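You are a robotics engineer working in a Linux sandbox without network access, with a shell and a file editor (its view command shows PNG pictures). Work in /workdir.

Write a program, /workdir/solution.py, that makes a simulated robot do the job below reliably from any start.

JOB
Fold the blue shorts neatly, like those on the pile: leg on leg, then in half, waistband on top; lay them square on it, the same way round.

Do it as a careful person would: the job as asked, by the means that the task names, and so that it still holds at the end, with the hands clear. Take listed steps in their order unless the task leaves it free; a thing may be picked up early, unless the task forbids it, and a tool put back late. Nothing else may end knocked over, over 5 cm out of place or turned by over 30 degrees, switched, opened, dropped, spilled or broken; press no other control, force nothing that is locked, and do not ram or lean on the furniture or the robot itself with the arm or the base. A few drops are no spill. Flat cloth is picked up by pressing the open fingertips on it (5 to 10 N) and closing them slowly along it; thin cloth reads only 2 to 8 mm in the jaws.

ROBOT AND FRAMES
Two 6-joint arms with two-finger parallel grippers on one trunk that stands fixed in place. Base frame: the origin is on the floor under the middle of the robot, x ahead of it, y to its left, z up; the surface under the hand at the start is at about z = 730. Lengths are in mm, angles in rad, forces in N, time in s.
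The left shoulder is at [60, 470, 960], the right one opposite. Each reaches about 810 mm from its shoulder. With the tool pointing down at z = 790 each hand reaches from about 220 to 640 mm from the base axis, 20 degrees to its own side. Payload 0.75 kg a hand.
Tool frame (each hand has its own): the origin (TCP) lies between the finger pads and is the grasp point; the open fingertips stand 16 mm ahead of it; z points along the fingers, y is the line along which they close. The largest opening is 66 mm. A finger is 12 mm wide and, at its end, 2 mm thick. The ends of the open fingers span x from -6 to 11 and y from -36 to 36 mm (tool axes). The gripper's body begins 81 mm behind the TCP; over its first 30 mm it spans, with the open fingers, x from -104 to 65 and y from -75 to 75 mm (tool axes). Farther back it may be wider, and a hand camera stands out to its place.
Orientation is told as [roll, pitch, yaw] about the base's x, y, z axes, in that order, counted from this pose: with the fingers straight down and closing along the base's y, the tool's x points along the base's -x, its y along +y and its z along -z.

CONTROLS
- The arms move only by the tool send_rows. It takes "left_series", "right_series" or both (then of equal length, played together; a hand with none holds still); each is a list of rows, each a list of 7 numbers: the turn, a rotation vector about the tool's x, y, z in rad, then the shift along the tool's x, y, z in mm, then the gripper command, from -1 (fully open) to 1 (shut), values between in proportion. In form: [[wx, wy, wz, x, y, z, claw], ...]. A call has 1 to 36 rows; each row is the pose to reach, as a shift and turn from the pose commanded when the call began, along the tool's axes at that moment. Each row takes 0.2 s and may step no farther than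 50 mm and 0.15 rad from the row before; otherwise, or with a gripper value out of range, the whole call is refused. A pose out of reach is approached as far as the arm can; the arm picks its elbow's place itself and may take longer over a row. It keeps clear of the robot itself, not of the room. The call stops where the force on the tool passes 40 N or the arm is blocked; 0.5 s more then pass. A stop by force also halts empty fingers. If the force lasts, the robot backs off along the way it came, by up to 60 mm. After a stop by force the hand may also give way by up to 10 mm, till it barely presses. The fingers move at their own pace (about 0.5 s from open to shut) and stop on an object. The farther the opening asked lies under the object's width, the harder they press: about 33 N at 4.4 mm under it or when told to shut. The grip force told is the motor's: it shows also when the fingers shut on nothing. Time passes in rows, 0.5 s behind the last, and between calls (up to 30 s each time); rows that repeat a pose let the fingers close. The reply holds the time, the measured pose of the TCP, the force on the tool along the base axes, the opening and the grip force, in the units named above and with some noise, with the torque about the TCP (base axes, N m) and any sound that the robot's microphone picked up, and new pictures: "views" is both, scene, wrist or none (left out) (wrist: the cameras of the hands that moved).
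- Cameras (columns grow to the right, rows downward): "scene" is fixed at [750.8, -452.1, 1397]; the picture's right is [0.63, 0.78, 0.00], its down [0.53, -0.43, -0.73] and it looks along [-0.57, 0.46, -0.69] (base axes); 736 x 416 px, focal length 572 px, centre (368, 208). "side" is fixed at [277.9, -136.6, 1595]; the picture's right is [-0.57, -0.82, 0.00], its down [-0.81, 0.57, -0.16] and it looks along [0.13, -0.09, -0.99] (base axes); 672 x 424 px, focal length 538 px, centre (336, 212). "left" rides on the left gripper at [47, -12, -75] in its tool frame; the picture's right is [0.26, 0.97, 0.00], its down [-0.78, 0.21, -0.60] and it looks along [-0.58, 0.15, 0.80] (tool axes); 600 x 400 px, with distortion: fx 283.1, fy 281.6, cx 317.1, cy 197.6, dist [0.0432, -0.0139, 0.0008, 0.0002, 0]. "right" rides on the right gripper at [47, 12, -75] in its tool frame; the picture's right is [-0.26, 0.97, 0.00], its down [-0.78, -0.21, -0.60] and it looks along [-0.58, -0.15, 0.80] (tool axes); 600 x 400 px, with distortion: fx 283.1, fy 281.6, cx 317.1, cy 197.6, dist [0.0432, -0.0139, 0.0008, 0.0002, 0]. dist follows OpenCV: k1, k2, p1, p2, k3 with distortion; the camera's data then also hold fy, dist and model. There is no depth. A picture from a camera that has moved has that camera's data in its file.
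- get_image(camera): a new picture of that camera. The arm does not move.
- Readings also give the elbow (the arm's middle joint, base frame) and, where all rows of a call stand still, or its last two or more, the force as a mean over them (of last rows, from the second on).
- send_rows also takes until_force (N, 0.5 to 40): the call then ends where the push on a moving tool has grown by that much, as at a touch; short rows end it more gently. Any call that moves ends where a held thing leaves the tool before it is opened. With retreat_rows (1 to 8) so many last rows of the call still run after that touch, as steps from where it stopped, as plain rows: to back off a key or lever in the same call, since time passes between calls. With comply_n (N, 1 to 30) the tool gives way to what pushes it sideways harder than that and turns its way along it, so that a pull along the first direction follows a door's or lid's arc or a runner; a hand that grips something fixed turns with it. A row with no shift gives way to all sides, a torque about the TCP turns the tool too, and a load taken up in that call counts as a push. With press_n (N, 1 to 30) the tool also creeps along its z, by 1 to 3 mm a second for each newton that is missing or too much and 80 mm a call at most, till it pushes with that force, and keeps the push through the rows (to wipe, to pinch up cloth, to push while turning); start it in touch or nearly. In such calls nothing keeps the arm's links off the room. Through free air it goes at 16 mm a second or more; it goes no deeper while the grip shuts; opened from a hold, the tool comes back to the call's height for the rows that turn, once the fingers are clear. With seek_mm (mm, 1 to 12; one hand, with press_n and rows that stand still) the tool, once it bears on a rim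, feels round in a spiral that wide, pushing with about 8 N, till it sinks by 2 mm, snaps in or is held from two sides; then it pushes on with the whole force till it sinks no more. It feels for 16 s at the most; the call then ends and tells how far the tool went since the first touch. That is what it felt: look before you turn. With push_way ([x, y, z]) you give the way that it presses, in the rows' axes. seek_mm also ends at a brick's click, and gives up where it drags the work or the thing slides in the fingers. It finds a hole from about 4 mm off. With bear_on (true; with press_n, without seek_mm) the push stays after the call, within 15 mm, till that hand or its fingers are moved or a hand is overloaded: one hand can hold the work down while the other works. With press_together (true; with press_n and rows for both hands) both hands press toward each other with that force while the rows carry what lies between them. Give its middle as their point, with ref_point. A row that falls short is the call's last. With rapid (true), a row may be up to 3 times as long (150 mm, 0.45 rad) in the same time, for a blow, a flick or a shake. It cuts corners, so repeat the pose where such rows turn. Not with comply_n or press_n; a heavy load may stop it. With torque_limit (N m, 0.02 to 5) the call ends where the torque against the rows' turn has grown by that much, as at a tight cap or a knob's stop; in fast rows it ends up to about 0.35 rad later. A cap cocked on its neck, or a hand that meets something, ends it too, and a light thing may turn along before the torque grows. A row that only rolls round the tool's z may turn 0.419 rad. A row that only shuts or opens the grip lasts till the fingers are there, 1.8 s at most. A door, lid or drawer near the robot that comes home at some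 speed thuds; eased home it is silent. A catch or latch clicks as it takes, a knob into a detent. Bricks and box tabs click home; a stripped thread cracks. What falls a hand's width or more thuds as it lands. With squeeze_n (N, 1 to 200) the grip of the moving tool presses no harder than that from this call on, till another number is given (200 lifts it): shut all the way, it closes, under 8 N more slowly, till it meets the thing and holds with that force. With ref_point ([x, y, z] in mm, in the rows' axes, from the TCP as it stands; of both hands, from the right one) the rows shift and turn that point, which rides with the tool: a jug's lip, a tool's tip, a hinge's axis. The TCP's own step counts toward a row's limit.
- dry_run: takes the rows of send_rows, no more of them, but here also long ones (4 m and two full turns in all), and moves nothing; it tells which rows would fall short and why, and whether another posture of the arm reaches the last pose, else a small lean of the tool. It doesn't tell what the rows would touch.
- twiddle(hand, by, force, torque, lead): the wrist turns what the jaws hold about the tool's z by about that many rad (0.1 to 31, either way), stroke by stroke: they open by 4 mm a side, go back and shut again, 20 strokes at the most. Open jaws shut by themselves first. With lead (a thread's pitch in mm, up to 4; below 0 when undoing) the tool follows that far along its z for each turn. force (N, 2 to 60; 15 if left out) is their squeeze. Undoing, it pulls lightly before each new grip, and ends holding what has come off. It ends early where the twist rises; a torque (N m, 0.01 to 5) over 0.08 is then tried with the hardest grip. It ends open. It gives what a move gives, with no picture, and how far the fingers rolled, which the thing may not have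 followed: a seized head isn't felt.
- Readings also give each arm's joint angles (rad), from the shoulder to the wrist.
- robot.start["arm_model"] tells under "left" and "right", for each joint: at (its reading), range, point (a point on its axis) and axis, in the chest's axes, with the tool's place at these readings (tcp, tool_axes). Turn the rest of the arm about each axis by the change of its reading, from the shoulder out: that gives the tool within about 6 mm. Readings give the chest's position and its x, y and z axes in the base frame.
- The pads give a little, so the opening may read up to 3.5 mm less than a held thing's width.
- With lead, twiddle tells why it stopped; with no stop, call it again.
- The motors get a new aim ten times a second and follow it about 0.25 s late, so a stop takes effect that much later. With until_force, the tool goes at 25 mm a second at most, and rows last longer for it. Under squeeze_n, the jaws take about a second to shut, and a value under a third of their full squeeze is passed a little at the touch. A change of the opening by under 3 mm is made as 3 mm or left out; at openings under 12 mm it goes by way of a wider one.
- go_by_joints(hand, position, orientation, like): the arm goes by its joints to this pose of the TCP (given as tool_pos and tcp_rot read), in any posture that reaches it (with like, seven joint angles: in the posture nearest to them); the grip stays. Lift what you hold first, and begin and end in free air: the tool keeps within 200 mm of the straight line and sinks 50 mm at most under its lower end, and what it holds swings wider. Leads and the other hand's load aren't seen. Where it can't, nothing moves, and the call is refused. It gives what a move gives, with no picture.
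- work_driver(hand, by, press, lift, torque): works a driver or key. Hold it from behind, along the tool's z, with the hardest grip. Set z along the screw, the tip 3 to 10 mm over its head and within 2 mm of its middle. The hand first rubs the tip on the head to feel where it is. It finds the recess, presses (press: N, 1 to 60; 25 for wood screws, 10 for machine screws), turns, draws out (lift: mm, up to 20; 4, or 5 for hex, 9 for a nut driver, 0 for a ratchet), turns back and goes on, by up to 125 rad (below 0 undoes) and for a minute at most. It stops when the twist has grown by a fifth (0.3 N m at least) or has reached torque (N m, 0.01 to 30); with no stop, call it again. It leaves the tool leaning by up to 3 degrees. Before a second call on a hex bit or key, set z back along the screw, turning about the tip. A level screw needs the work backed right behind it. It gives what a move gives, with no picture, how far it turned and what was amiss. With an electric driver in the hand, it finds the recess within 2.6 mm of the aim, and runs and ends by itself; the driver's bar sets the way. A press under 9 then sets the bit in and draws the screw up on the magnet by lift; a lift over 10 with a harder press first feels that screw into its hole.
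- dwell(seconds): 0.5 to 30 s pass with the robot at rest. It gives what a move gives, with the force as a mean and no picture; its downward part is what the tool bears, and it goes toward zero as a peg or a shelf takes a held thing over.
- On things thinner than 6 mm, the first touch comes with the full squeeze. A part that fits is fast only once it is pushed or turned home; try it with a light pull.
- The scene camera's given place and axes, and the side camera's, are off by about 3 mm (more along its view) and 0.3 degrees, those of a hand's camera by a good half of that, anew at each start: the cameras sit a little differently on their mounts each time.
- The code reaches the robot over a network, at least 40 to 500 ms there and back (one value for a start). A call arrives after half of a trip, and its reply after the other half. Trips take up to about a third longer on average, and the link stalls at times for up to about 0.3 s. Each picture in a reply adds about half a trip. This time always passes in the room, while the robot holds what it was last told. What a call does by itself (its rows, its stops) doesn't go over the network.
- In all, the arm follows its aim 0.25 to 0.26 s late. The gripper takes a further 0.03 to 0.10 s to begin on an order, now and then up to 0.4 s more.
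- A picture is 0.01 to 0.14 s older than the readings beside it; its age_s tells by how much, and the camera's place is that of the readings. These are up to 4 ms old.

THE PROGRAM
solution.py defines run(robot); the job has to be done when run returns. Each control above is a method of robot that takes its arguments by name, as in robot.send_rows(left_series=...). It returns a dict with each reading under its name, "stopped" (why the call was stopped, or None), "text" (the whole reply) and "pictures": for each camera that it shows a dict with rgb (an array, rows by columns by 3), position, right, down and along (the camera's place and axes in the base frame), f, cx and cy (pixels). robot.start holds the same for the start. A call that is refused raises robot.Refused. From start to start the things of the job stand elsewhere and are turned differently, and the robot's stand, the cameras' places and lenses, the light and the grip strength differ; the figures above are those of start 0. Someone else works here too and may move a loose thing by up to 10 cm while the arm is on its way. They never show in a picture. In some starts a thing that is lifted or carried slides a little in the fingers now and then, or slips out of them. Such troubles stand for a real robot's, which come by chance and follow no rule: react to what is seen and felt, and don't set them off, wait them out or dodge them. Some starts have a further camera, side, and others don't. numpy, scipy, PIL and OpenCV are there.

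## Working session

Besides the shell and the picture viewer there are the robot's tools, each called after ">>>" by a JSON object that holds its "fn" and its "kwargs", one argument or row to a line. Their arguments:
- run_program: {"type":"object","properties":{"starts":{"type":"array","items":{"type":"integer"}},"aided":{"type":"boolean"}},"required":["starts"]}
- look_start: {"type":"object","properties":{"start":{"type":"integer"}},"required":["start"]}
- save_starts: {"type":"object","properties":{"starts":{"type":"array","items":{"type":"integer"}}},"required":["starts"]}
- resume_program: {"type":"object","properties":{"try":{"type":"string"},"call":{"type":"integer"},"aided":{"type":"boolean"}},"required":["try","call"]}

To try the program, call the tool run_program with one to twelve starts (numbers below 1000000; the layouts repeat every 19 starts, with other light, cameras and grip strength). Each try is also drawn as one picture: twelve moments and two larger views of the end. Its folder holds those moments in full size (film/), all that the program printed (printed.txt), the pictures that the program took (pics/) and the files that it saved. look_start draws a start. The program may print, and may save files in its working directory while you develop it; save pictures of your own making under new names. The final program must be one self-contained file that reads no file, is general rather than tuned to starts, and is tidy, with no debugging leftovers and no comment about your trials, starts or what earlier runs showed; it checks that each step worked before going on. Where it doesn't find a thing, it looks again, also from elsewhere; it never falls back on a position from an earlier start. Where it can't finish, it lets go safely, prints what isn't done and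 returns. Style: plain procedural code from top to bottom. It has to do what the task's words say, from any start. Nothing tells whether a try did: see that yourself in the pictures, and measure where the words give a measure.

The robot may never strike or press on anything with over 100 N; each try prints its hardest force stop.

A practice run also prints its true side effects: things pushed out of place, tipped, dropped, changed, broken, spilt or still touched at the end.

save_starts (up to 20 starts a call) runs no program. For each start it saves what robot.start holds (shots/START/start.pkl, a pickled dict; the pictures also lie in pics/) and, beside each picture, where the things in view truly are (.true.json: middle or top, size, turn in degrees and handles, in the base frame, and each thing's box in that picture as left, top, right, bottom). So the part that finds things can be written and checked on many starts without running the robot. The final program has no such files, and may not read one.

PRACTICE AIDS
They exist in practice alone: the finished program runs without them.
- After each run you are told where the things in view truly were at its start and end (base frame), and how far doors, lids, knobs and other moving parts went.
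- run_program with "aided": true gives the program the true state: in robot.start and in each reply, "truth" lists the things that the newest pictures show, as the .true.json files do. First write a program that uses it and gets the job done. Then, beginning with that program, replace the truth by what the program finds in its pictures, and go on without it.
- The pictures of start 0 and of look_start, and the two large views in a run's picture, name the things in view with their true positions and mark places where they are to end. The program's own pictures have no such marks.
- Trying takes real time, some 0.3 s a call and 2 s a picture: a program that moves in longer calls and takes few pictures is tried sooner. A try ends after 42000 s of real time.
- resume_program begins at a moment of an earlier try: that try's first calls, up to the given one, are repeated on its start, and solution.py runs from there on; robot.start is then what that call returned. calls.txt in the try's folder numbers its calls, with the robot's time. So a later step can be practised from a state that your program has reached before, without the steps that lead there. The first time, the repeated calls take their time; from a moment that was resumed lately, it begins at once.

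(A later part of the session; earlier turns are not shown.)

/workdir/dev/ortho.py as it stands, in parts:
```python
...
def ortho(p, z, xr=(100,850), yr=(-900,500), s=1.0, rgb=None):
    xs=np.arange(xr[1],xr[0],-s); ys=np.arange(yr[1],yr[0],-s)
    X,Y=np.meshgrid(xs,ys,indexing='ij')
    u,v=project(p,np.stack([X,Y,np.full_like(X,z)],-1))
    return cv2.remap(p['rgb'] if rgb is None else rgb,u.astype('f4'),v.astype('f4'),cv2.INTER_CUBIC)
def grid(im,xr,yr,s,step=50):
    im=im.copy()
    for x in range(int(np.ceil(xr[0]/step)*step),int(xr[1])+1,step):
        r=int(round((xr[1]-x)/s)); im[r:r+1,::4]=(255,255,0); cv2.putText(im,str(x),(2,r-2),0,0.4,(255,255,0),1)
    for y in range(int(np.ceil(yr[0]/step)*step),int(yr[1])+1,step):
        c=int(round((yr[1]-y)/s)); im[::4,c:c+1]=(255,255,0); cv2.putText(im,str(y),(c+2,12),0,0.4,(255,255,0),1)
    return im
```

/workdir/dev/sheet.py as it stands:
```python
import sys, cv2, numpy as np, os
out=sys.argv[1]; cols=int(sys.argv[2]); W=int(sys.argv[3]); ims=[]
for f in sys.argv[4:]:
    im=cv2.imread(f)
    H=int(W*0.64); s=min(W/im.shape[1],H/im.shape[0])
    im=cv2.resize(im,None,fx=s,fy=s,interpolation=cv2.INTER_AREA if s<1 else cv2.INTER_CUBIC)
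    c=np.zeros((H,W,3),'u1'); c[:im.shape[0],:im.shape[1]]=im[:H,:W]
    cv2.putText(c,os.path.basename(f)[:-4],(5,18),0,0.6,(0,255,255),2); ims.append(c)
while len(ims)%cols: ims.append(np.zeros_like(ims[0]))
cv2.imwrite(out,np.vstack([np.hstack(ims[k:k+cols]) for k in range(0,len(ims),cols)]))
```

>>> {"fn": "run_program", "kwargs": {
  "starts": [1,4,8,3],
  "aided": true
}}

```text
start 1: the program ran to its end; ended at 27 s after 14 calls; force stops 0; side effects: none; picture: runs/005_start1/film.png
truly, at the start (base frame, mm): blue shorts middle [420.0, 82.0, 733.0], its own corners (two of the hem, then the upper outer ends) [[181.0, 398.0, 737.0], [183.0, -236.0, 736.0], [662.0, -115.0, 737.0], [660.0, 277.0, 741.0]], the middle of its top edge [662.0, 83.0, 732.0], 100% lying open
truly, at the end (base frame, mm): blue shorts middle [434.0, -57.0, 739.0], its own corners (two of the hem, then the upper outer ends) [[461.0, -10.0, 754.0], [196.0, -221.0, 733.0], [665.0, -72.0, 736.0], [467.0, -13.0, 754.0]], the middle of its top edge [644.0, 14.0, 758.0], 45% lying open; folded red shorts middle [361.0, -463.0, 754.0], turned -93.0 degrees; folded grey shorts middle [353.0, -461.0, 738.0], turned -95.0 degrees; short hedge middle [305.0, 595.0, 746.0], turned -92.0 degrees; short hedge middle [357.0, 590.0, 746.0], turned -93.0 degrees; short hedge middle [409.0, 600.0, 746.0], turned -88.0 degrees; short hedge middle [461.0, 592.0, 746.0], turned -88.0 degrees; short hedge middle [513.0, 602.0, 746.0], turned -91.0 degrees
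top=None
    l p=[430.2 342.3 758.2] d=[ 3.2 -2.7  7.2] dr=[-0.2 -0.4 -0.2] F=[2.7, 0.3, 1.9] w=66.0 gf=0.1
    r p=[ 253.3 -480.3 1046.8] d=[ 3.3 -0.3 -3.2] dr=[0.8 0.2 0.1] F=[5.2, 0.4, 2.2] w=66.0 gf=0.1
    T [[181, 398, 737], [183, -236, 736], [662, -115, 737], [660, 277, 741]] neck [662.0, 83.0, 732.0] top 748.0
[2] press t=4.6 real=19 stop=None
    l p=[430.3 342.1 748.1] d=[ 3.3 -2.9 -2.9] dr=[-0.2 -0.6 -0.2] F=[-0.6, 0.5, 8.4] w=65.8 gf=0.0
    T [[182, 399, 736], [183, -236, 736], [662, -116, 736], [660, 278, 740]] neck [662.0, 83.0, 732.0] top 748.0
[3] close t=12.6 real=181 stop=None
    l p=[430.5 339.  748. ] d=[ 3.4 -6.  -0.1] dr=[-0.9 -0.9 -0.2] F=[-0.4, -3.2, 9.9] w=7.0 gf=16.9
    T [[198, 415, 732], [191, -223, 735], [657, -97, 736], [656, 298, 739]] neck [658.0, 102.0, 732.0] top 757.0
!! unreachable left [ 427. -192.  755.]
[4] arc1 t=14.6 real=217 stop=None
    l p=[423.  278.4 896.4] d=[ -4.    0.9 -20.8] dr=[ 0.3  1.5 -0. ] F=[0.5, 0.4, -5.1] w=3.1 gf=33.9
    T [[334, 400, 732], [194, -221, 735], [665, -72, 736], [596, 312, 742]] neck [647.0, 127.0, 732.0] top 900.0
[5] arc2 t=17.1 real=257 stop=None
    l p=[427.3  85.5 979.7] d=[ 0.3  2.5 -6.3] dr=[-0.1 -0.1 -0.2] F=[-8.5, 9.4, -4.8] w=3.1 gf=33.4
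    T [[438, 151, 762], [194, -221, 735], [665, -72, 736], [459, 141, 771]] neck [641.0, 125.0, 739.0] top 983.0
[6] arc3 t=19.3 real=292 stop=None
    l p=[ 423.3 -102.   904.1] d=[  0.4   3.  -11.1] dr=[1.  0.4 0.3] F=[-7.5, 12.4, -1.0] w=3.1 gf=32.8
    T [[458, 7, 752], [194, -221, 734], [665, -72, 736], [461, 7, 749]] neck [642.0, 20.0, 759.0] top 910.0
[7] arc4 t=21.4 real=331 stop=None
    l p=[ 423.9 -176.8  772.4] d=[3.4 3.4 8.8] dr=[2.2 0.8 0.2] F=[1.9, -2.9, 1.9] w=3.1 gf=32.5
    T [[461, -13, 756], [194, -221, 734], [665, -72, 736], [465, -13, 753]] neck [644.0, 14.0, 758.0] top 787.0
    TEXT left hand out of reach, approached as far as the arm can: row 6 (row 6: joint 2 at its end (1 is at the shoulder); short by 12.0 mm and 0.035 rad)
[8] open t=22.7 real=354 stop=None
    l p=[ 422.9 -177.2  771.8] d=[2.4 3.  8.2] dr=[2.2 0.4 0.2] F=[2.1, -2.8, 2.1] w=39.0 gf=0.1
    T [[461, -12, 755], [194, -221, 734], [665, -72, 736], [467, -13, 754]] neck [644.0, 14.0, 758.0] top 783.0
[9] away t=27.1 real=388 stop=None
    l p=[ 256.5  470.6 1074. ] d=[ 6.5 -9.4 24. ] dr=[ 1.1  1.7 -0. ] F=[-0.2, 0.4, -3.2] w=39.3 gf=0.0
    T [[461, -10, 754], [196, -221, 733], [665, -72, 736], [467, -13, 754]] neck [644.0, 14.0, 758.0] top 769.0

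start 4: the program ran to its end; ended at 47 s after 19 calls; force stops 0; side effects: none; picture: runs/005_start4/film.png
truly, at the start (base frame, mm): blue shorts middle [428.0, 40.0, 733.0], its own corners (two of the hem, then the upper outer ends) [[190.0, 357.0, 736.0], [190.0, -277.0, 736.0], [670.0, -158.0, 737.0], [669.0, 235.0, 740.0]], the middle of its top edge [670.0, 40.0, 732.0], 100% lying open; folded red shorts middle [373.0, -480.0, 754.0], turned -88.0 degrees; folded grey shorts middle [366.0, -481.0, 738.0], turned -90.0 degrees
truly, at the end (base frame, mm): blue shorts middle [377.0, 108.0, 742.0], its own corners (two of the hem, then the upper outer ends) [[203.0, 86.0, 733.0], [202.0, -136.0, 732.0], [600.0, 114.0, 737.0], [574.0, 133.0, 731.0]], the middle of its top edge [559.0, 270.0, 751.0], 42% lying open; folded red shorts middle [373.0, -480.0, 754.0], turned -88.0 degrees; folded grey shorts middle [366.0, -481.0, 738.0], turned -90.0 degrees; short hedge middle [355.0, 595.0, 746.0], turned -92.0 degrees; short hedge middle [407.0, 590.0, 746.0], turned -93.0 degrees; short hedge middle [459.0, 600.0, 746.0], turned -88.0 degrees; short hedge middle [511.0, 592.0, 746.0], turned -88.0 degrees; short hedge middle [563.0, 602.0, 746.0], turned -91.0 degrees
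0.0
    T [[159, 356, 732], [158, -290, 731], [597, -105, 735], [581, 210, 747]] neck [569.0, 91.0, 732.0] top 765.0
[7] close t=25.5 real=378 stop=None
    l p=[557.9  82.3 748.9] d=[ 4.8 -7.6 -0.7] dr=[-1.1 -1.4 -0.1] F=[-10.3, 6.2, 12.4] w=3.0 gf=33.0
    T [[159, 356, 732], [158, -291, 731], [602, -93, 736], [582, 204, 751]] neck [561.0, 77.0, 752.0] top 783.0
[8] up1 t=27.9 real=421 stop=None
    l p=[558.4  79.4 856. ] d=[ -9.3  -6.6 -40.7] dr=[ 1.6  2.1 -1.2] F=[4.3, -7.7, -2.2] w=3.0 gf=33.2
    r p=[317.3  18.2 862.4] d=[  6.3  -1.6 -34.3] dr=[-1.5 -0.1  0.3] F=[8.7, 7.1, -4.1] w=3.8 gf=8.1
    T [[132, 272, 713], [173, -252, 733], [610, -25, 734], [575, 154, 741]] neck [564.0, 81.0, 866.0] top 869.0
[9] up2 t=31.1 real=478 stop=None
    l p=[ 561.8   41.3 1034.6] d=[ -5.9  -4.7 -32.1] dr=[ 0.7  1.4 -0.8] F=[-10.0, 5.6, -4.4] w=3.0 gf=32.5
    r p=[ 314.8  -21.9 1026.8] d=[  3.8  -1.7 -39.9] dr=[-1.8  0.2 -0.3] F=[3.2, 0.7, -6.4] w=3.8 gf=8.3
    T [[208, 102, 732], [216, -158, 732], [603, 23, 859], [579, 60, 861]] neck [565.0, 40.0, 1044.0] top 1044.0
[10] lay1 t=34.4 real=540 stop=None
    l p=[561.7 135.7 892.8] d=[ -6.  -10.3 -13.9] dr=[-0.   0.3 -1.3] F=[-2.5, -3.0, 1.9] w=3.0 gf=33.0
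    r p=[322.   72.9 888.8] d=[ 11.   -6.9 -17.9] dr=[-0.2 -0.8 -0.9] F=[1.4, -6.4, 0.4] w=3.8 gf=7.7
    T [[207, 97, 734], [209, -147, 732], [592, 119, 732], [566, 140, 731]] neck [569.0, 139.0, 903.0] top 903.0
[11] lay2 t=38.0 real=609 stop=None
    l p=[569.5 232.3 753.4] d=[  1.8 -13.7  -8.3] dr=[-0.9 -0.8 -0.8] F=[-3.9, -2.7, 6.1] w=3.4 gf=33.2
    r p=[329.  177.7 752.5] d=[18.  -2.1 -9.2] dr=[ 0.7 -1.3 -1. ] F=[-0.2, -12.5, 7.3] w=3.8 gf=7.3
    T [[207, 104, 733], [199, -124, 733], [599, 114, 737], [574, 133, 731]] neck [574.0, 244.0, 757.0] top 777.0
[12] open t=41.1 real=668 stop=None
    l p=[565.6 223.7 756.6] d=[ -2.1 -22.3  -5.1] dr=[-1.6 -0.4 -1.6] F=[-4.6, -1.1, 6.6] w=38.4 gf=0.0
    r p=[328.5 182.3 761.9] d=[17.5  2.5  0.2] dr=[ 1.7 -1.6 -1. ] F=[-0.3, 1.4, 4.3] w=39.1 gf=0.0
    T [[207, 104, 733], [198, -124, 733], [600, 114, 737], [574, 133, 731]] neck [580.0, 241.0, 749.0] top 783.0
[13] away t=45.4 real=698 stop=None
    l p=[ 250.6  477.1 1025. ] d=[  0.6  -2.9 -25. ] dr=[-1.   0.2 -0.2] F=[0.5, -0.1, -3.8] w=39.1 gf=0.0
    r p=[ 247.9 -476.7 1022. ] d=[ -2.1   3.3 -28. ] dr=[ 1.6  0.5 -0. ] F=[0.6, 0.3, -4.4] w=39.9 gf=0.2
    T [[203, 86, 733], [202, -136, 732], [600, 114, 737], [574, 133, 731]] neck [559.0, 270.0, 751.0] top 773.0

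start 8: the program ran to its end; ended at 37 s after 18 calls; force stops 0; side effects: none; picture: runs/005_start8/film.png
truly, at the start (base frame, mm): blue shorts middle [428.0, -10.0, 733.0], its own corners (two of the hem, then the upper outer ends) [[190.0, 307.0, 736.0], [190.0, -327.0, 736.0], [670.0, -208.0, 737.0], [669.0, 185.0, 740.0]], the middle of its top edge [670.0, -10.0, 732.0], 100% lying open; folded red shorts middle [382.0, -509.0, 754.0], turned -86.0 degrees; folded grey shorts middle [375.0, -509.0, 738.0], turned -89.0 degrees
truly, at the end (base frame, mm): blue shorts middle [437.0, 1.0, 752.0], its own corners (two of the hem, then the upper outer ends) [[503.0, 57.0, 754.0], [442.0, -20.0, 731.0], [537.0, 51.0, 744.0], [562.0, 67.0, 755.0]], the middle of its top edge [502.0, 94.0, 732.0], 20% lying open; folded red shorts middle [382.0, -509.0, 754.0], turned -86.0 degrees; short hedge middle [355.0, 545.0, 746.0], turned -92.0 degrees; folded grey shorts middle [375.0, -509.0, 738.0], turned -89.0 degrees; short hedge middle [407.0, 540.0, 746.0], turned -93.0 degrees; short hedge middle [459.0, 550.0, 746.0], turned -88.0 degrees; short hedge middle [511.0, 542.0, 746.0], turned -88.0 degrees; short hedge middle [563.0, 552.0, 746.0], turned -91.0 degrees
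5.0, -2.0, 732.0] top 749.0
[6] up1 t=18.7 real=305 stop=None
    l p=[428.4 199.4 870.8] d=[ -6.6   4.7 -24.5] dr=[ 1.1  1.7 -0.1] F=[-0.3, -0.5, -3.8] w=2.4 gf=33.1
    r p=[ 430.3 -215.1  870.7] d=[ -4.7  -0.4 -24.6] dr=[-1.1  1.7  0.2] F=[-1.5, -0.2, -4.8] w=2.7 gf=6.9
    T [[306, 307, 732], [277, -321, 732], [646, -196, 763], [635, 189, 748]] neck [645.0, -3.0, 732.0] top 872.0
[7] up2 t=21.6 real=347 stop=None
    l p=[ 432.2   29.  1008.2] d=[ -2.8   7.  -12.4] dr=[ 0.5  0.  -0.1] F=[-6.0, 5.9, -1.7] w=2.7 gf=33.0
    r p=[ 432.9  -46.  1008.5] d=[ -2.1  -4.  -12.1] dr=[-0.6  0.   0.2] F=[-5.4, -4.2, -0.9] w=2.7 gf=7.1
    T [[464, 27, 797], [456, -78, 781], [614, -25, 856], [519, 138, 825]] neck [548.0, 0.0, 732.0] top 1012.0
[8] left t=23.9 real=380 stop=None
    l p=[ 437.7  158.8 1040.9] d=[  2.7  -3.2 -19.7] dr=[ 0.6  1.1 -0. ] F=[7.5, -3.7, -0.5] w=2.7 gf=32.7
    r p=[ 437.3   97.4 1053.6] d=[ 2.3 -0.6 -7. ] dr=[-0.  -0.3 -0.1] F=[-4.1, -4.9, -1.2] w=2.7 gf=7.1
    T [[465, 167, 830], [453, 38, 838], [552, 193, 881], [490, 247, 835]] neck [510.0, 107.0, 731.0] top 1065.0
[9] lay1 t=27.0 real=422 stop=None
    l p=[432.5  -1.7 903.8] d=[-2.5  6.3 -6.8] dr=[ 0.2 -0.1 -0.3] F=[-4.7, 5.6, 1.4] w=2.7 gf=33.0
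    r p=[432.9 -70.  886.7] d=[ -2.1   2.  -23.9] dr=[-0.9  1.3  0.5] F=[6.5, 4.7, -4.1] w=2.7 gf=7.2
    T [[497, 101, 749], [440, -3, 731], [535, 88, 745], [558, 112, 752]] neck [512.0, 111.0, 732.0] top 909.0
[10] lay2 t=29.5 real=467 stop=None
    l p=[ 435.4 -104.1  770.5] d=[ 0.4  3.9 -0.1] dr=[-0.2 -0.1 -0. ] F=[-6.2, 8.0, 6.4] w=2.7 gf=33.5
    r p=[ 438.9 -166.3  768.6] d=[ 3.9  5.7 -2. ] dr=[ 0.4 -0.8  0.3] F=[1.7, 2.4, 1.4] w=2.7 gf=7.7
    T [[502, 53, 757], [443, -21, 731], [538, 47, 754], [556, 63, 779]] neck [502.0, 94.0, 732.0] top 792.0
[11] open t=32.1 real=527 stop=None
    l p=[ 435.7 -105.8  772. ] d=[0.7 2.2 1.4] dr=[-0.7 -0.1 -0. ] F=[3.0, -3.0, 1.0] w=39.4 gf=0.0
    r p=[ 438.9 -167.6  767.4] d=[ 3.9  4.4 -3.2] dr=[ 0.4 -0.7  0.2] F=[0.7, 0.4, 1.3] w=39.7 gf=0.1
    T [[503, 54, 755], [443, -21, 731], [538, 48, 745], [562, 65, 761]] neck [502.0, 94.0, 732.0] top 792.0
[12] away t=36.0 real=570 stop=None
    l p=[ 249.   479.6 1037.9] d=[ -1.   -0.4 -12.1] dr=[-1.3  0.6 -0.3] F=[2.0, 0.7, -2.1] w=39.7 gf=0.1
    r p=[ 249.6 -480.5 1034.8] d=[ -0.4  -0.5 -15.2] dr=[ 1.2  0.6 -0.2] F=[0.0, 1.0, -3.2] w=39.7 gf=0.1
    T [[503, 57, 754], [442, -20, 731], [537, 51, 744], [562, 67, 755]] neck [502.0, 94.0, 732.0] top 791.0

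start 3: the program ran to its end; ended at 18 s after 12 calls; force stops 0; side effects: wash shorts is still touched; picture: runs/005_start3/film.png
truly, at the start (base frame, mm): blue shorts middle [428.0, -60.0, 733.0], its own corners (two of the hem, then the upper outer ends) [[190.0, 257.0, 736.0], [190.0, -377.0, 736.0], [670.0, -258.0, 737.0], [669.0, 135.0, 740.0]], the middle of its top edge [670.0, -60.0, 732.0], 100% lying open; folded red shorts middle [404.0, -567.0, 754.0], turned -91.0 degrees
truly, at the end (base frame, mm): blue shorts middle [432.0, -56.0, 738.0], its own corners (two of the hem, then the upper outer ends) [[191.0, 256.0, 733.0], [240.0, -393.0, 732.0], [636.0, -254.0, 757.0], [669.0, 134.0, 740.0]], the middle of its top edge [667.0, -62.0, 732.0], 96% lying open; folded grey shorts middle [396.0, -566.0, 738.0], turned -94.0 degrees; folded red shorts middle [404.0, -567.0, 754.0], turned -91.0 degrees; short hedge middle [511.0, 492.0, 746.0], turned -88.0 degrees; washing basket middle [735.0, -620.0, 767.0], turned -87.0 degrees; short hedge middle [563.0, 502.0, 746.0], turned -91.0 degrees
]}
[1] pre t=2.4 real=5 stop=None
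    l p=[268.9 269.7 771.2] d=[-1.1 -1.3  4.9] dr=[-0.5 -0.2 -0.4] F=[-3.3, 0.3, 3.4] w=43.2 gf=0.0
    T [[190, 257, 736], [190, -377, 736], [670, -258, 737], [669, 135, 740]] neck [670.0, -60.0, 732.0] top 748.0
[2] touch t=3.8 real=9 stop=None
    l p=[269.  269.7 765.2] d=[-1.  -1.3 -1.1] dr=[-0.3  0.  -0.2] F=[-3.0, 0.1, 4.2] w=43.2 gf=0.0
    T [[190, 257, 736], [190, -377, 736], [670, -258, 737], [669, 135, 740]] neck [670.0, -60.0, 732.0] top 748.0
[3] slide t=5.7 real=25 stop=None
    l p=[270.1 215.6 759.8] d=[ 0.1 -0.4 -5.4] dr=[-0.9 -0.3 -0.2] F=[-2.9, 2.1, 5.4] w=42.9 gf=0.0
    T [[193, 254, 737], [190, -377, 735], [670, -259, 736], [669, 135, 740]] neck [670.0, -60.0, 732.0] top 748.0
[4] shut t=7.3 real=47 stop=None
    l p=[270.7 227.9 744.6] d=[ 0.7 -1.4 -1.9] dr=[-0.5 -0.4 -0.1] F=[-1.8, -0.7, 4.0] w=0.0 gf=23.8
    T [[191, 256, 733], [190, -378, 735], [670, -259, 735], [669, 135, 740]] neck [670.0, -60.0, 732.0] top 747.0
[5] lift t=8.8 real=59 stop=None
    l p=[266.2 192.8 835.1] d=[ -3.8   3.5 -11.4] dr=[-0.2  1.   0. ] F=[0.2, 1.5, -4.4] w=0.0 gf=23.9
    T [[191, 256, 733], [190, -378, 734], [670, -259, 735], [669, 135, 740]] neck [670.0, -60.0, 732.0] top 747.0
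[6] pre t=11.4 real=67 stop=None
    r p=[ 541.7 -308.6  770.3] d=[-0.7  6.   5. ] dr=[0.6 0.3 0.3] F=[-5.5, 0.1, 2.9] w=43.5 gf=0.0
    T [[191, 256, 733], [190, -378, 734], [670, -259, 735], [669, 135, 740]] neck [670.0, -60.0, 732.0] top 747.0
[7] touch t=12.8 real=78 stop=None
    r p=[ 543.  -308.5  760.1] d=[ 0.6  6.1 -5.2] dr=[0.7 0.3 0.2] F=[-6.1, -0.6, 3.3] w=43.5 gf=0.0
    T [[191, 256, 733], [190, -378, 734], [670, -259, 735], [669, 135, 740]] neck [670.0, -60.0, 732.0] top 747.0
[8] slide t=14.7 real=105 stop=None
    r p=[ 570.1 -261.8  757.1] d=[ 3.7  3.3 -3. ] dr=[ 0.9 -0.3 -0.2] F=[-6.3, -3.4, 7.7] w=42.9 gf=0.0
    T [[191, 256, 733], [224, -392, 733], [669, -254, 735], [669, 135, 740]] neck [670.0, -58.0, 732.0] top 758.0
[9] shut t=16.3 real=129 stop=None
    r p=[ 565.2 -270.4  746.3] d=[ 6.   9.5 -0.5] dr=[ 0.9 -1.   0.2] F=[-0.6, 2.9, 5.3] w=3.6 gf=29.6
    T [[191, 256, 733], [224, -392, 732], [666, -260, 735], [669, 135, 739]] neck [669.0, -60.0, 732.0] top 757.0
[10] lift t=17.8 real=152 stop=None
    r p=[ 554.2 -238.1  816. ] d=[ -5.    1.8 -30.8] dr=[-0.3  2.4 -0.1] F=[0.1, 0.3, -4.5] w=3.6 gf=29.8
    T [[191, 256, 733], [240, -393, 732], [635, -254, 757], [669, 134, 740]] neck [668.0, -62.0, 732.0] top 820.0
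```

```bash
cd /workdir; python3 dev/sheet.py pics/s.png 4 480 $(for s in 1 4 8; do ls runs/005_start$s/pics/*_scene.png | tail -5 | head -2; ls runs/005_start$s/pics/*_scene.png | tail -1;  ls runs/005_start$s/pics/*_side.png | tail -1; done) runs/005_start3/pics/00[234]_left.png runs/005_start3/pics/004_scene.png runs/005_start3/pics/0{08,09,10,11}_right.png
```

```text
(no output)
```

View /workdir/pics/s.png

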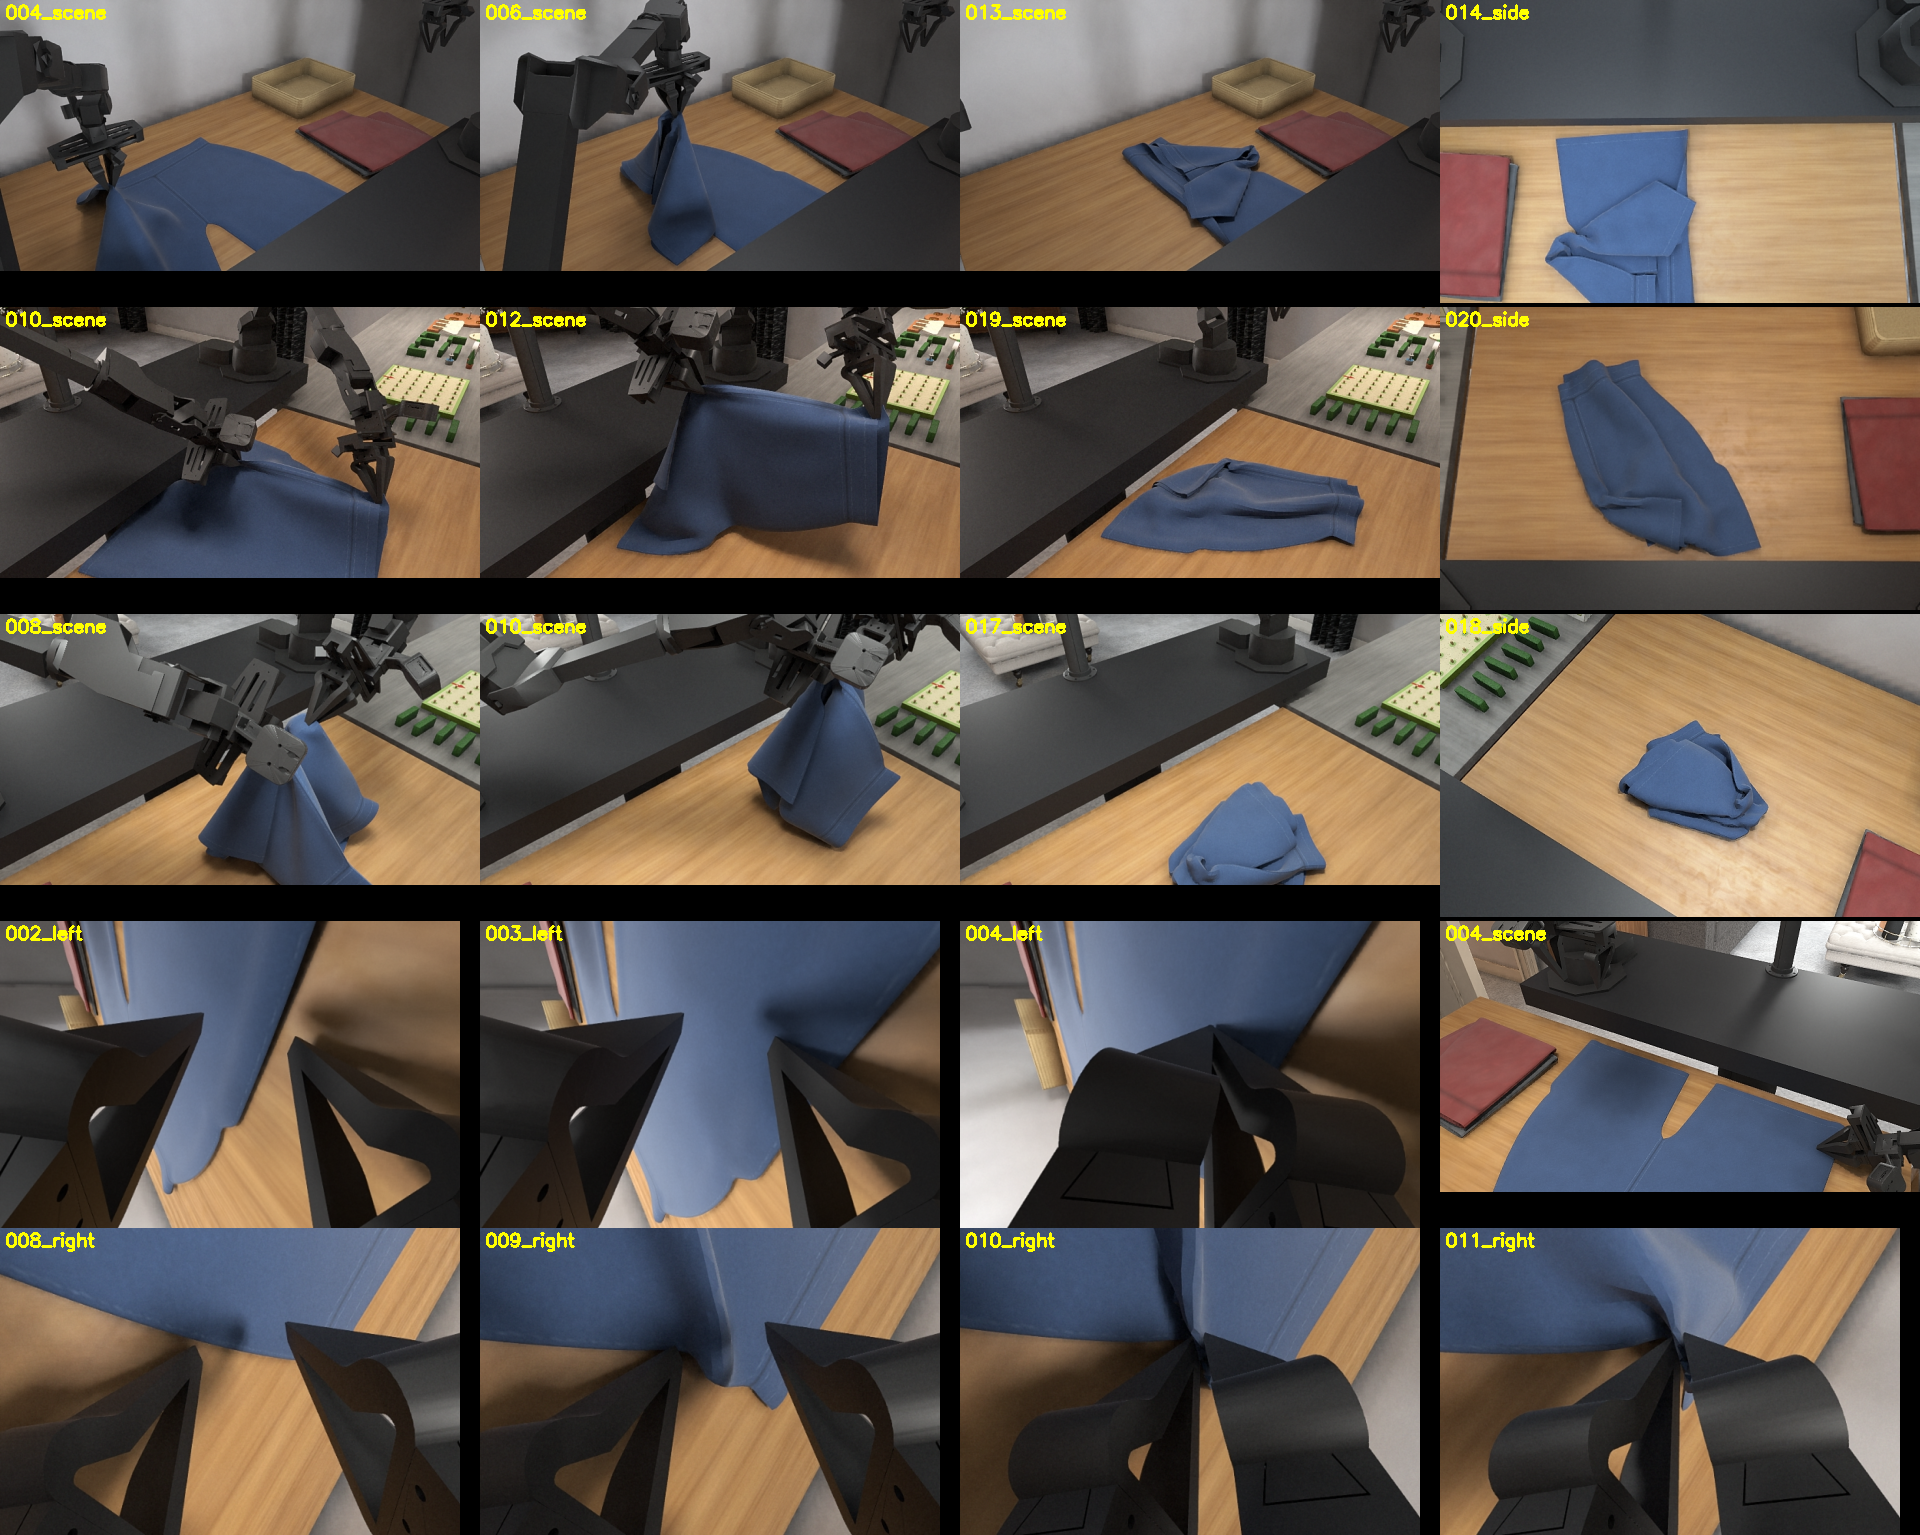

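```bash
cd /workdir; cat >> dev/ortho.py <<'E'
import json
def load(f):
    p=json.load(open(f[:-4]+'.json')); p['rgb']=cv2.imread(f)[...,::-1].copy(); return p
E
python3 -c "
import sys; sys.path.insert(0,'dev')
from ortho import *
xr=(50,1050);yr=(-850,750)
ims=[]
for f,z in (('runs/005_start4/pics/020_side.png',730),('shots/9/pics/000_scene.png',730),('shots/16/pics/000_side.png',730),('shots/14/pics/000_side.png',730)):
    ims.append(grid(ortho(load(f),z,xr,yr,1.7),xr,yr,1.7,100))
cv2.imwrite('pics/s.png',np.vstack([np.hstack(ims[:2]),np.hstack(ims[2:])])[...,::-1])
"
```

```text
(no output)
```

View /workdir/pics/s.png

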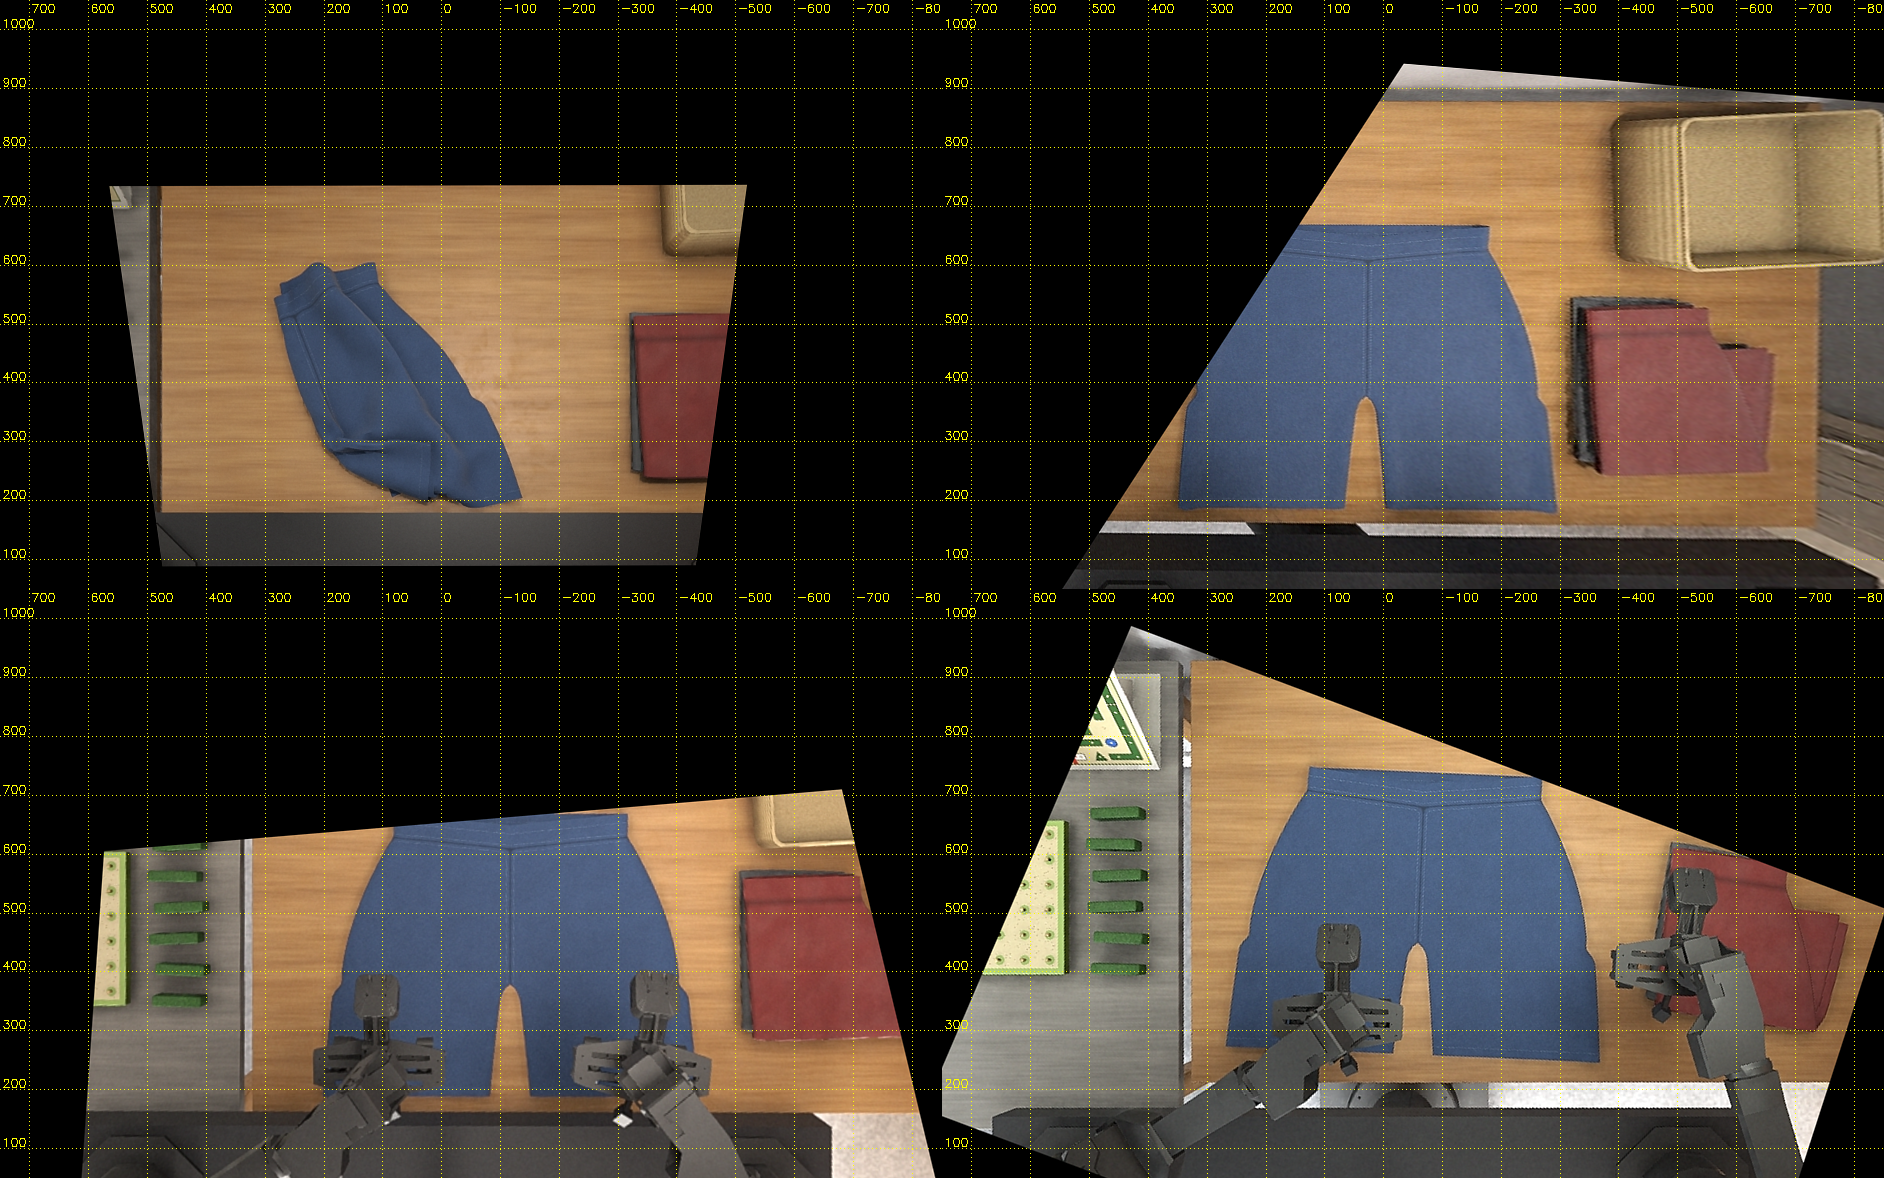

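```bash
cd /workdir; cat > dev/lib1.py <<'E'
import time, pickle
import numpy as np
import cv2
from scipy.spatial.transform import Rotation as Rot

R0 = np.diag([-1.0, 1.0, -1.0])
SH = {"left": np.array([60.0, 470.0, 960.0]), "right": np.array([60.0, -470.0, 960.0])}
S = {"cmd": {}, "grip": {"left": -1.0, "right": -1.0}, "last": None, "n": 0, "t0": time.time()}
L, Rr = "left", "right"
def P(*a):
    with open("log.txt", "a") as f: print(*a, file=f)
def rpy_to_R(rpy): return Rot.from_euler("xyz", rpy).as_matrix() @ R0
def read(h, r=None):
    r = r or S["last"]
    R = rpy_to_R(r[h + "_tcp_rot"])
    return np.array(r[h + "_tool_pos"], float) + 16 * R[:, 2], R
def down(yaw=0.0, tilt=0.0, toward=0.0):
    ax = np.array([np.sin(toward), -np.cos(toward), 0.0])
    return Rot.from_rotvec(ax * tilt).as_matrix() @ Rot.from_euler("z", yaw).as_matrix() @ R0
def radial(h, p): return np.arctan2(p[1] - SH[h][1], p[0] - SH[h][0])
def margin(h, p, R):
    w = p - 216 * R[:, 2] - SH[h]
    r, z = np.hypot(w[0], w[1]), w[2]
    if np.arctan2(z, r) > 0.152: return 604 - np.hypot(r, z)
    return 300 - np.hypot(r - 302.4, z - 46.3) if r > 302 else 300 - abs(z - 46.3)
def lean(h, p, yaw=0.0, level=False, m=14, t0=0.0):
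    p = np.array(p, float); tw = radial(h, p)
    if level: tw = yaw if np.cos(tw - yaw) > 0 else yaw + np.pi
    best = None
    for t in np.arange(t0, 1.25, 0.01):
        R = down(yaw, t, tw); k = margin(h, p, R)
        if k > m: return R
        if best is None or k > best[0]: best = (k, R)
    P("!! unreachable", h, p, best[0])
    return best[1]
def log(tag, r, hands):
    S["last"] = r; S["n"] += 1
    s = f"[{S['n']}] {tag} t={r['t']:.1f} real={time.time()-S['t0']:.0f} stop={r.get('stopped')}"
    for h in hands:
        p, R = read(h); c = S["cmd"][h]
        s += f"\n    {h[0]} tip={p.round(0)} d={(p-c[0]).round(0)} tilt={np.degrees(np.arccos(-R[2,2])):.0f} F={r[h+'_force']} w={r[h+'_grip_width']} gf={r[h+'_gripper_force']}"
    for t in (r.get("truth") or []):
        if t.get("name") == "blue shorts":
            s += f"\n    T {np.array(t['own_corners']).astype(int).tolist()} neck {np.array(t['neck']).astype(int)} top {t['top_z']}"; break
    ex = " | ".join(l for l in r["text"].split("\n") if not l.startswith(("left_", "right_", "chest", "t:")) and "joints allow" not in l)
    if ex: s += "\n    TEXT " + ex[:400]
    P(s)
def init(robot):
    np.set_printoptions(suppress=True)
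    S["last"] = robot.start
    for h in ("left", "right"):
        S["cmd"][h] = read(h)
        w = robot.start[h + "_grip_width"]
        S["grip"][h] = 1.0 if w < 15 else max(-1.0, 1 - w / 33)
def play(robot, paths, tag="", views=None, **kw):
    n = max(len(v) for v in paths.values())
    paths = {h: list(v) + [v[-1]] * (n - len(v)) for h, v in paths.items()}
    for i in range(0, n, 36):
        a = dict(kw)
        for h, v in paths.items():
            p0, Q0 = S["cmd"][h]; p0 = p0 - 16 * Q0[:, 2]
            a[h + "_series"] = [[*map(float, Rot.from_matrix(Q0.T @ R).as_rotvec()), *map(float, Q0.T @ (p - 16 * R[:, 2] - p0)), float(np.clip(g, -1, 1))] for p, R, g in v[i:i + 36]]
        if views and i + 36 >= n: a["views"] = views
        r = robot.send_rows(**a)
        for h, v in paths.items():
            p, R, g = v[i:i + 36][-1]
            S["cmd"][h] = (np.array(p, float), R); S["grip"][h] = g
        log(tag, r, list(paths))
        if r["stopped"]:
            for h in paths: S["cmd"][h] = read(h)
            break
    return r
def seg(a, b, n):
    rv = Rot.from_matrix(b[1] @ a[1].T).as_rotvec()
    return [(a[0] + (b[0] - a[0]) * s, Rot.from_rotvec(rv * s).as_matrix() @ a[1], a[2] + (b[2] - a[2]) * s) for s in np.arange(1, n + 1) / n]
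def nrows(a, b, step):
    return int(max(1, np.ceil(np.linalg.norm(b[0] - a[0]) / step), np.ceil(Rot.from_matrix(b[1] @ a[1].T).magnitude() / 0.14)))
def cur(h): return (*S["cmd"][h], S["grip"][h])
def goto(robot, tag="", step=45, views=None, hold=0, kw={}, **tg):
    paths = {h: [] for h in tg}; at = {h: cur(h) for h in tg}
    for k in range(max(len(v) for v in tg.values())):
        nxt = {}
        for h, v in tg.items():
            w = v[min(k, len(v) - 1)]
            nxt[h] = tuple(at[h][j] if j >= len(w) or w[j] is None else (np.array(w[j], float) if j < 2 else w[j]) for j in range(3))
        n = max(nrows(at[h], nxt[h], step) for h in tg)
        for h in tg: paths[h] += seg(at[h], nxt[h], n); at[h] = nxt[h]
    for h in tg: paths[h] += [paths[h][-1]] * hold
    return play(robot, paths, tag, views, **kw)
def snap(robot, tag=""):
    S["n"] += 1
    try: robot.get_image(camera="side")
    except robot.Refused as e: P("refused", e)
def truth(robot, name="blue shorts"):
    return next(t for t in (S["last"].get("truth") or []) + robot.start["truth"] if t["name"] == name)
def v3(p, z): return np.array([p[0], p[1], z], float)
def dirv(a): return np.array([np.cos(a), np.sin(a)])
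def G(pose, u, n):
    return pose[0] + u * dirv(pose[1]) + n * dirv(pose[1] + np.pi / 2)
def open_pose(robot):
    c = np.array(truth(robot)["own_corners"])[:, :2]
    C = (c[0] + c[1]) / 2; d = (c[2] + c[3]) / 2 - C
    return C, np.arctan2(d[1], d[0])
def pinch(robot, grips, force=7, views="both"):
    """grips: hand -> (xy, yaw, opening, shift xy)"""
    W = {}
    for h, (p, yaw, op, sh) in grips.items():
        R = lean(h, v3(p, 730), yaw, True); g = 1 - op / 33
        W[h] = [(v3(p, 800) - 40 * np.array([*R[:2, 2], 0]), R, g), (v3(p, 748), R, g)]
    goto(robot, "above", hold=1, **W)
    goto(robot, "trim", hold=1, **{h: [(S["cmd"][h][0] + np.array([1, 1, 0]) * 0.9 * (v3(grips[h][0], 0) - read(h)[0]) + [0, 0, 738 - read(h)[0][2]],)] for h in grips})
    for h, (p, yaw, op, sh) in grips.items():
        a = cur(h); way = list(map(float, a[1].T @ [0, 0, -1]))
        play(robot, {h: [a] * 4}, "press", press_n=force, push_way=way, views="wrist")
        S["cmd"][h] = (v3(a[0], read(h)[0][2]), a[1])
        a = cur(h); b = (a[0] + v3(sh, 0), a[1], 1.0)
        rows = seg(a, b, 4) + [b] if np.linalg.norm(sh) > 8 else [b]
        play(robot, {h: rows}, "close", press_n=force, push_way=way, views=views)
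        S["cmd"][h] = (v3(b[0], read(h)[0][2]), a[1])
def release(robot, hs, op=30, up=70, views=None):
    play(robot, {h: [(S["cmd"][h][0] + [0, 0, z], S["cmd"][h][1], 1 - op / 33) for z in (2, 4, 6, 20, 45, up)] for h in hs}, "open", views=views)
PARK = {"left": ([290, 440, 1000], down(0)), "right": ([290, -440, 1000], down(0))}
def park(robot, hs=("left", "right")):
    goto(robot, "park", views="both", **{h: [PARK[h]] for h in hs}); snap(robot)
def carry(robot, tag, pts, step=35, views="both", hold=0, t0=0.0):
    """pts: hand -> list of (xyz, yaw)"""
    goto(robot, tag, step=step, views=views, hold=hold, **{h: [(p, lean(h, p, y, t0=t0)) for p, y in v] for h, v in pts.items()})
def slide(robot, pose, to, at, yaws, z=745, n=8, bulge=(0, 0)):
    """at: hand -> (u, n) on the garment"""
    m0, m1 = G(pose, 240, 0), G(to, 240, 0); pts = {h: [] for h in at}
    for s in np.arange(n + 1) / n:
        a = pose[1] + s * (to[1] - pose[1]); m = m0 + s * (m1 - m0) + np.sin(np.pi * s) * np.array(bulge)
        q = (m - 240 * dirv(a), a)
        for h in at: pts[h].append((v3(G(q, *at[h]), z), yaws[h] + a - pose[1]))
    carry(robot, "slide", pts, step=25, hold=1)
KEY = {KEYS}
def which(robot): return KEY.get(tuple(round(v) for v in robot.start["left_tool_pos"]), -1)
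E
cat > dev/build.py <<'E'
import sys, pickle
K={tuple(round(v) for v in pickle.load(open(f'/workdir/shots/{i}/start.pkl','rb'))['left_tool_pos']):i for i in range(19)}
s=''.join(open(f).read() for f in sys.argv[1:]).replace('{KEYS}',repr(K))
open('/workdir/solution.py','w').write(s); compile(s,'s','exec')
E
cat > dev/e3.py <<'E'
def run(robot):
    init(robot); k = which(robot)
    pose = open_pose(robot); xt = 210 if pose[0][0] > 230 else 160; yl = pose[0][1] + 440
    if k in (0, 4):   # plan L
        to = (np.array([xt + 238.0, -134 + (yl - 330) * 0.53]), np.radians(45))
        at = {L: (370, 225), Rr: (50, -150)}; yaws = {L: -0.45, Rr: 0.0}
        pinch(robot, {L: (G(pose, *at[L]), yaws[L], 50, (0, 0)), Rr: (G(pose, *at[Rr]), yaws[Rr], 50, (0, 0))}, 8)
        slide(robot, pose, to, at, yaws, bulge=(30, 30))
        release(robot, [L, Rr]); park(robot)
        c = np.array(truth(robot)["own_corners"])[:, :2]; pose = open_pose(robot); u = dirv(pose[1]); n = dirv(pose[1] + np.pi / 2)
        H = c[0] + 24 * u - 18 * n; W = c[3] - 22 * u - 16 * n
        pinch(robot, {L: (W, pose[1] - 0.3, 50, -20 * n), Rr: (H, pose[1], 50, -20 * n)}, 7)
        f = (np.array([xt + 70.0, -90 + (yl - 330) * 0.8]), np.radians(60)); a = f[1]
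        H = read(Rr)[0]; W = read(L)[0]
        carry(robot, "up", {L: [(W + [0, 0, 30], pose[1] - 0.3), (v3(G(f, 458, 150), 800), a - 0.5), (v3(G(f, 458, 85), 870), a - 0.5)],
                            Rr: [(H + [5, 0, 50], pose[1]), (H + [5, 0, 190], a), (v3(G(f, 24, 45), 1010), a)]}, step=25, hold=2); snap(robot)
        c = np.array(truth(robot)["own_corners"])[:, :2]; d = c[2] - c[1]; a = np.arctan2(d[1], d[0]) - np.arctan2(119, 480)
        f = (c[1] + 317 * dirv(a + np.pi / 2), a); P("fold pose", f)
        def st(s, z): return {L: (v3(G(f, 458, -172 * s), 735 + 165 * (1 - s) + z), a - 0.6), Rr: (v3(G(f, 24, -292 * s), 735 + 285 * (1 - s) + z), a)}
        for tag, ss in (("over", [(0, 0), (0.4, 20)]), ("land", [(0.8, 25), (1, 18)])):
            carry(robot, tag, {h: [st(*s)[h] for s in ss] for h in (L, Rr)}, step=25, hold=2); snap(robot)
        release(robot, [L, Rr], 40); park(robot)
    else:   # plan C
        to = (np.array([xt + 90.0, pose[0][1] + 20]), np.radians(38))
        at = {L: (370, 225), Rr: (35, -58)}; yaws = {L: -0.45, Rr: 0.0}
        pinch(robot, {L: (G(pose, *at[L]), yaws[L], 50, (0, 0)), Rr: (G(pose, *at[Rr]), yaws[Rr], 40, (0, 0))}, 8)
        slide(robot, pose, to, at, yaws, bulge=(0, 0))
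        a = to[1]
        carry(robot, "join", {Rr: [(v3(G(to, 35, -58 + 55), 748), a)]}, step=15, hold=1)
        release(robot, [L, Rr]); park(robot)
        T = truth(robot); c = np.array(T["own_corners"])[:, :2]; d = c[3] - c[2]; a = np.arctan2(d[1], d[0]) - np.pi / 2; u = dirv(a); n = dirv(a + np.pi / 2)
        W = np.array(T["neck"][:2]) - 22 * u; H = (c[0] + c[1]) / 2 + 25 * u
        pinch(robot, {L: (W, a, 50, (0, 0)), Rr: (H, a, 66, (0, 0))}, 10)
        W = read(L)[0]; H = read(Rr)[0]; D = np.linalg.norm(W - H) - 3
        def st(m, b, zw, zh):
            e = np.sqrt(D ** 2 - (zw - zh) ** 2) / 2 * dirv(b)
            return {L: (v3(m + e, 735 + zw), b - 0.3), Rr: (v3(m - e, 735 + zh), b)}
        m = (W + H)[:2] / 2; b = np.radians(75); nb = dirv(b + np.pi / 2); m1 = np.array([610.0, 0])
        for tag, ss in (("up", [(m, a, 100, 130), (m + [30, 0], a + 0.2, 250, 330), (m1, b, 250, 330)]), ("touch", [(m1 + 20 * nb, b, 200, 285), (m1 + 90 * nb, b, 170, 240)]), ("lay", [(m1 + 220 * nb, b, 85, 115), (m1 + 340 * nb, b, 12, 12)])):
            carry(robot, tag, {h: [st(*s)[h] for s in ss] for h in (L, Rr)}, step=30, hold=2); snap(robot)
        release(robot, [L, Rr], 40); park(robot)
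E
python3 dev/build.py dev/lib1.py dev/e3.py
```

```text
(no output)
```

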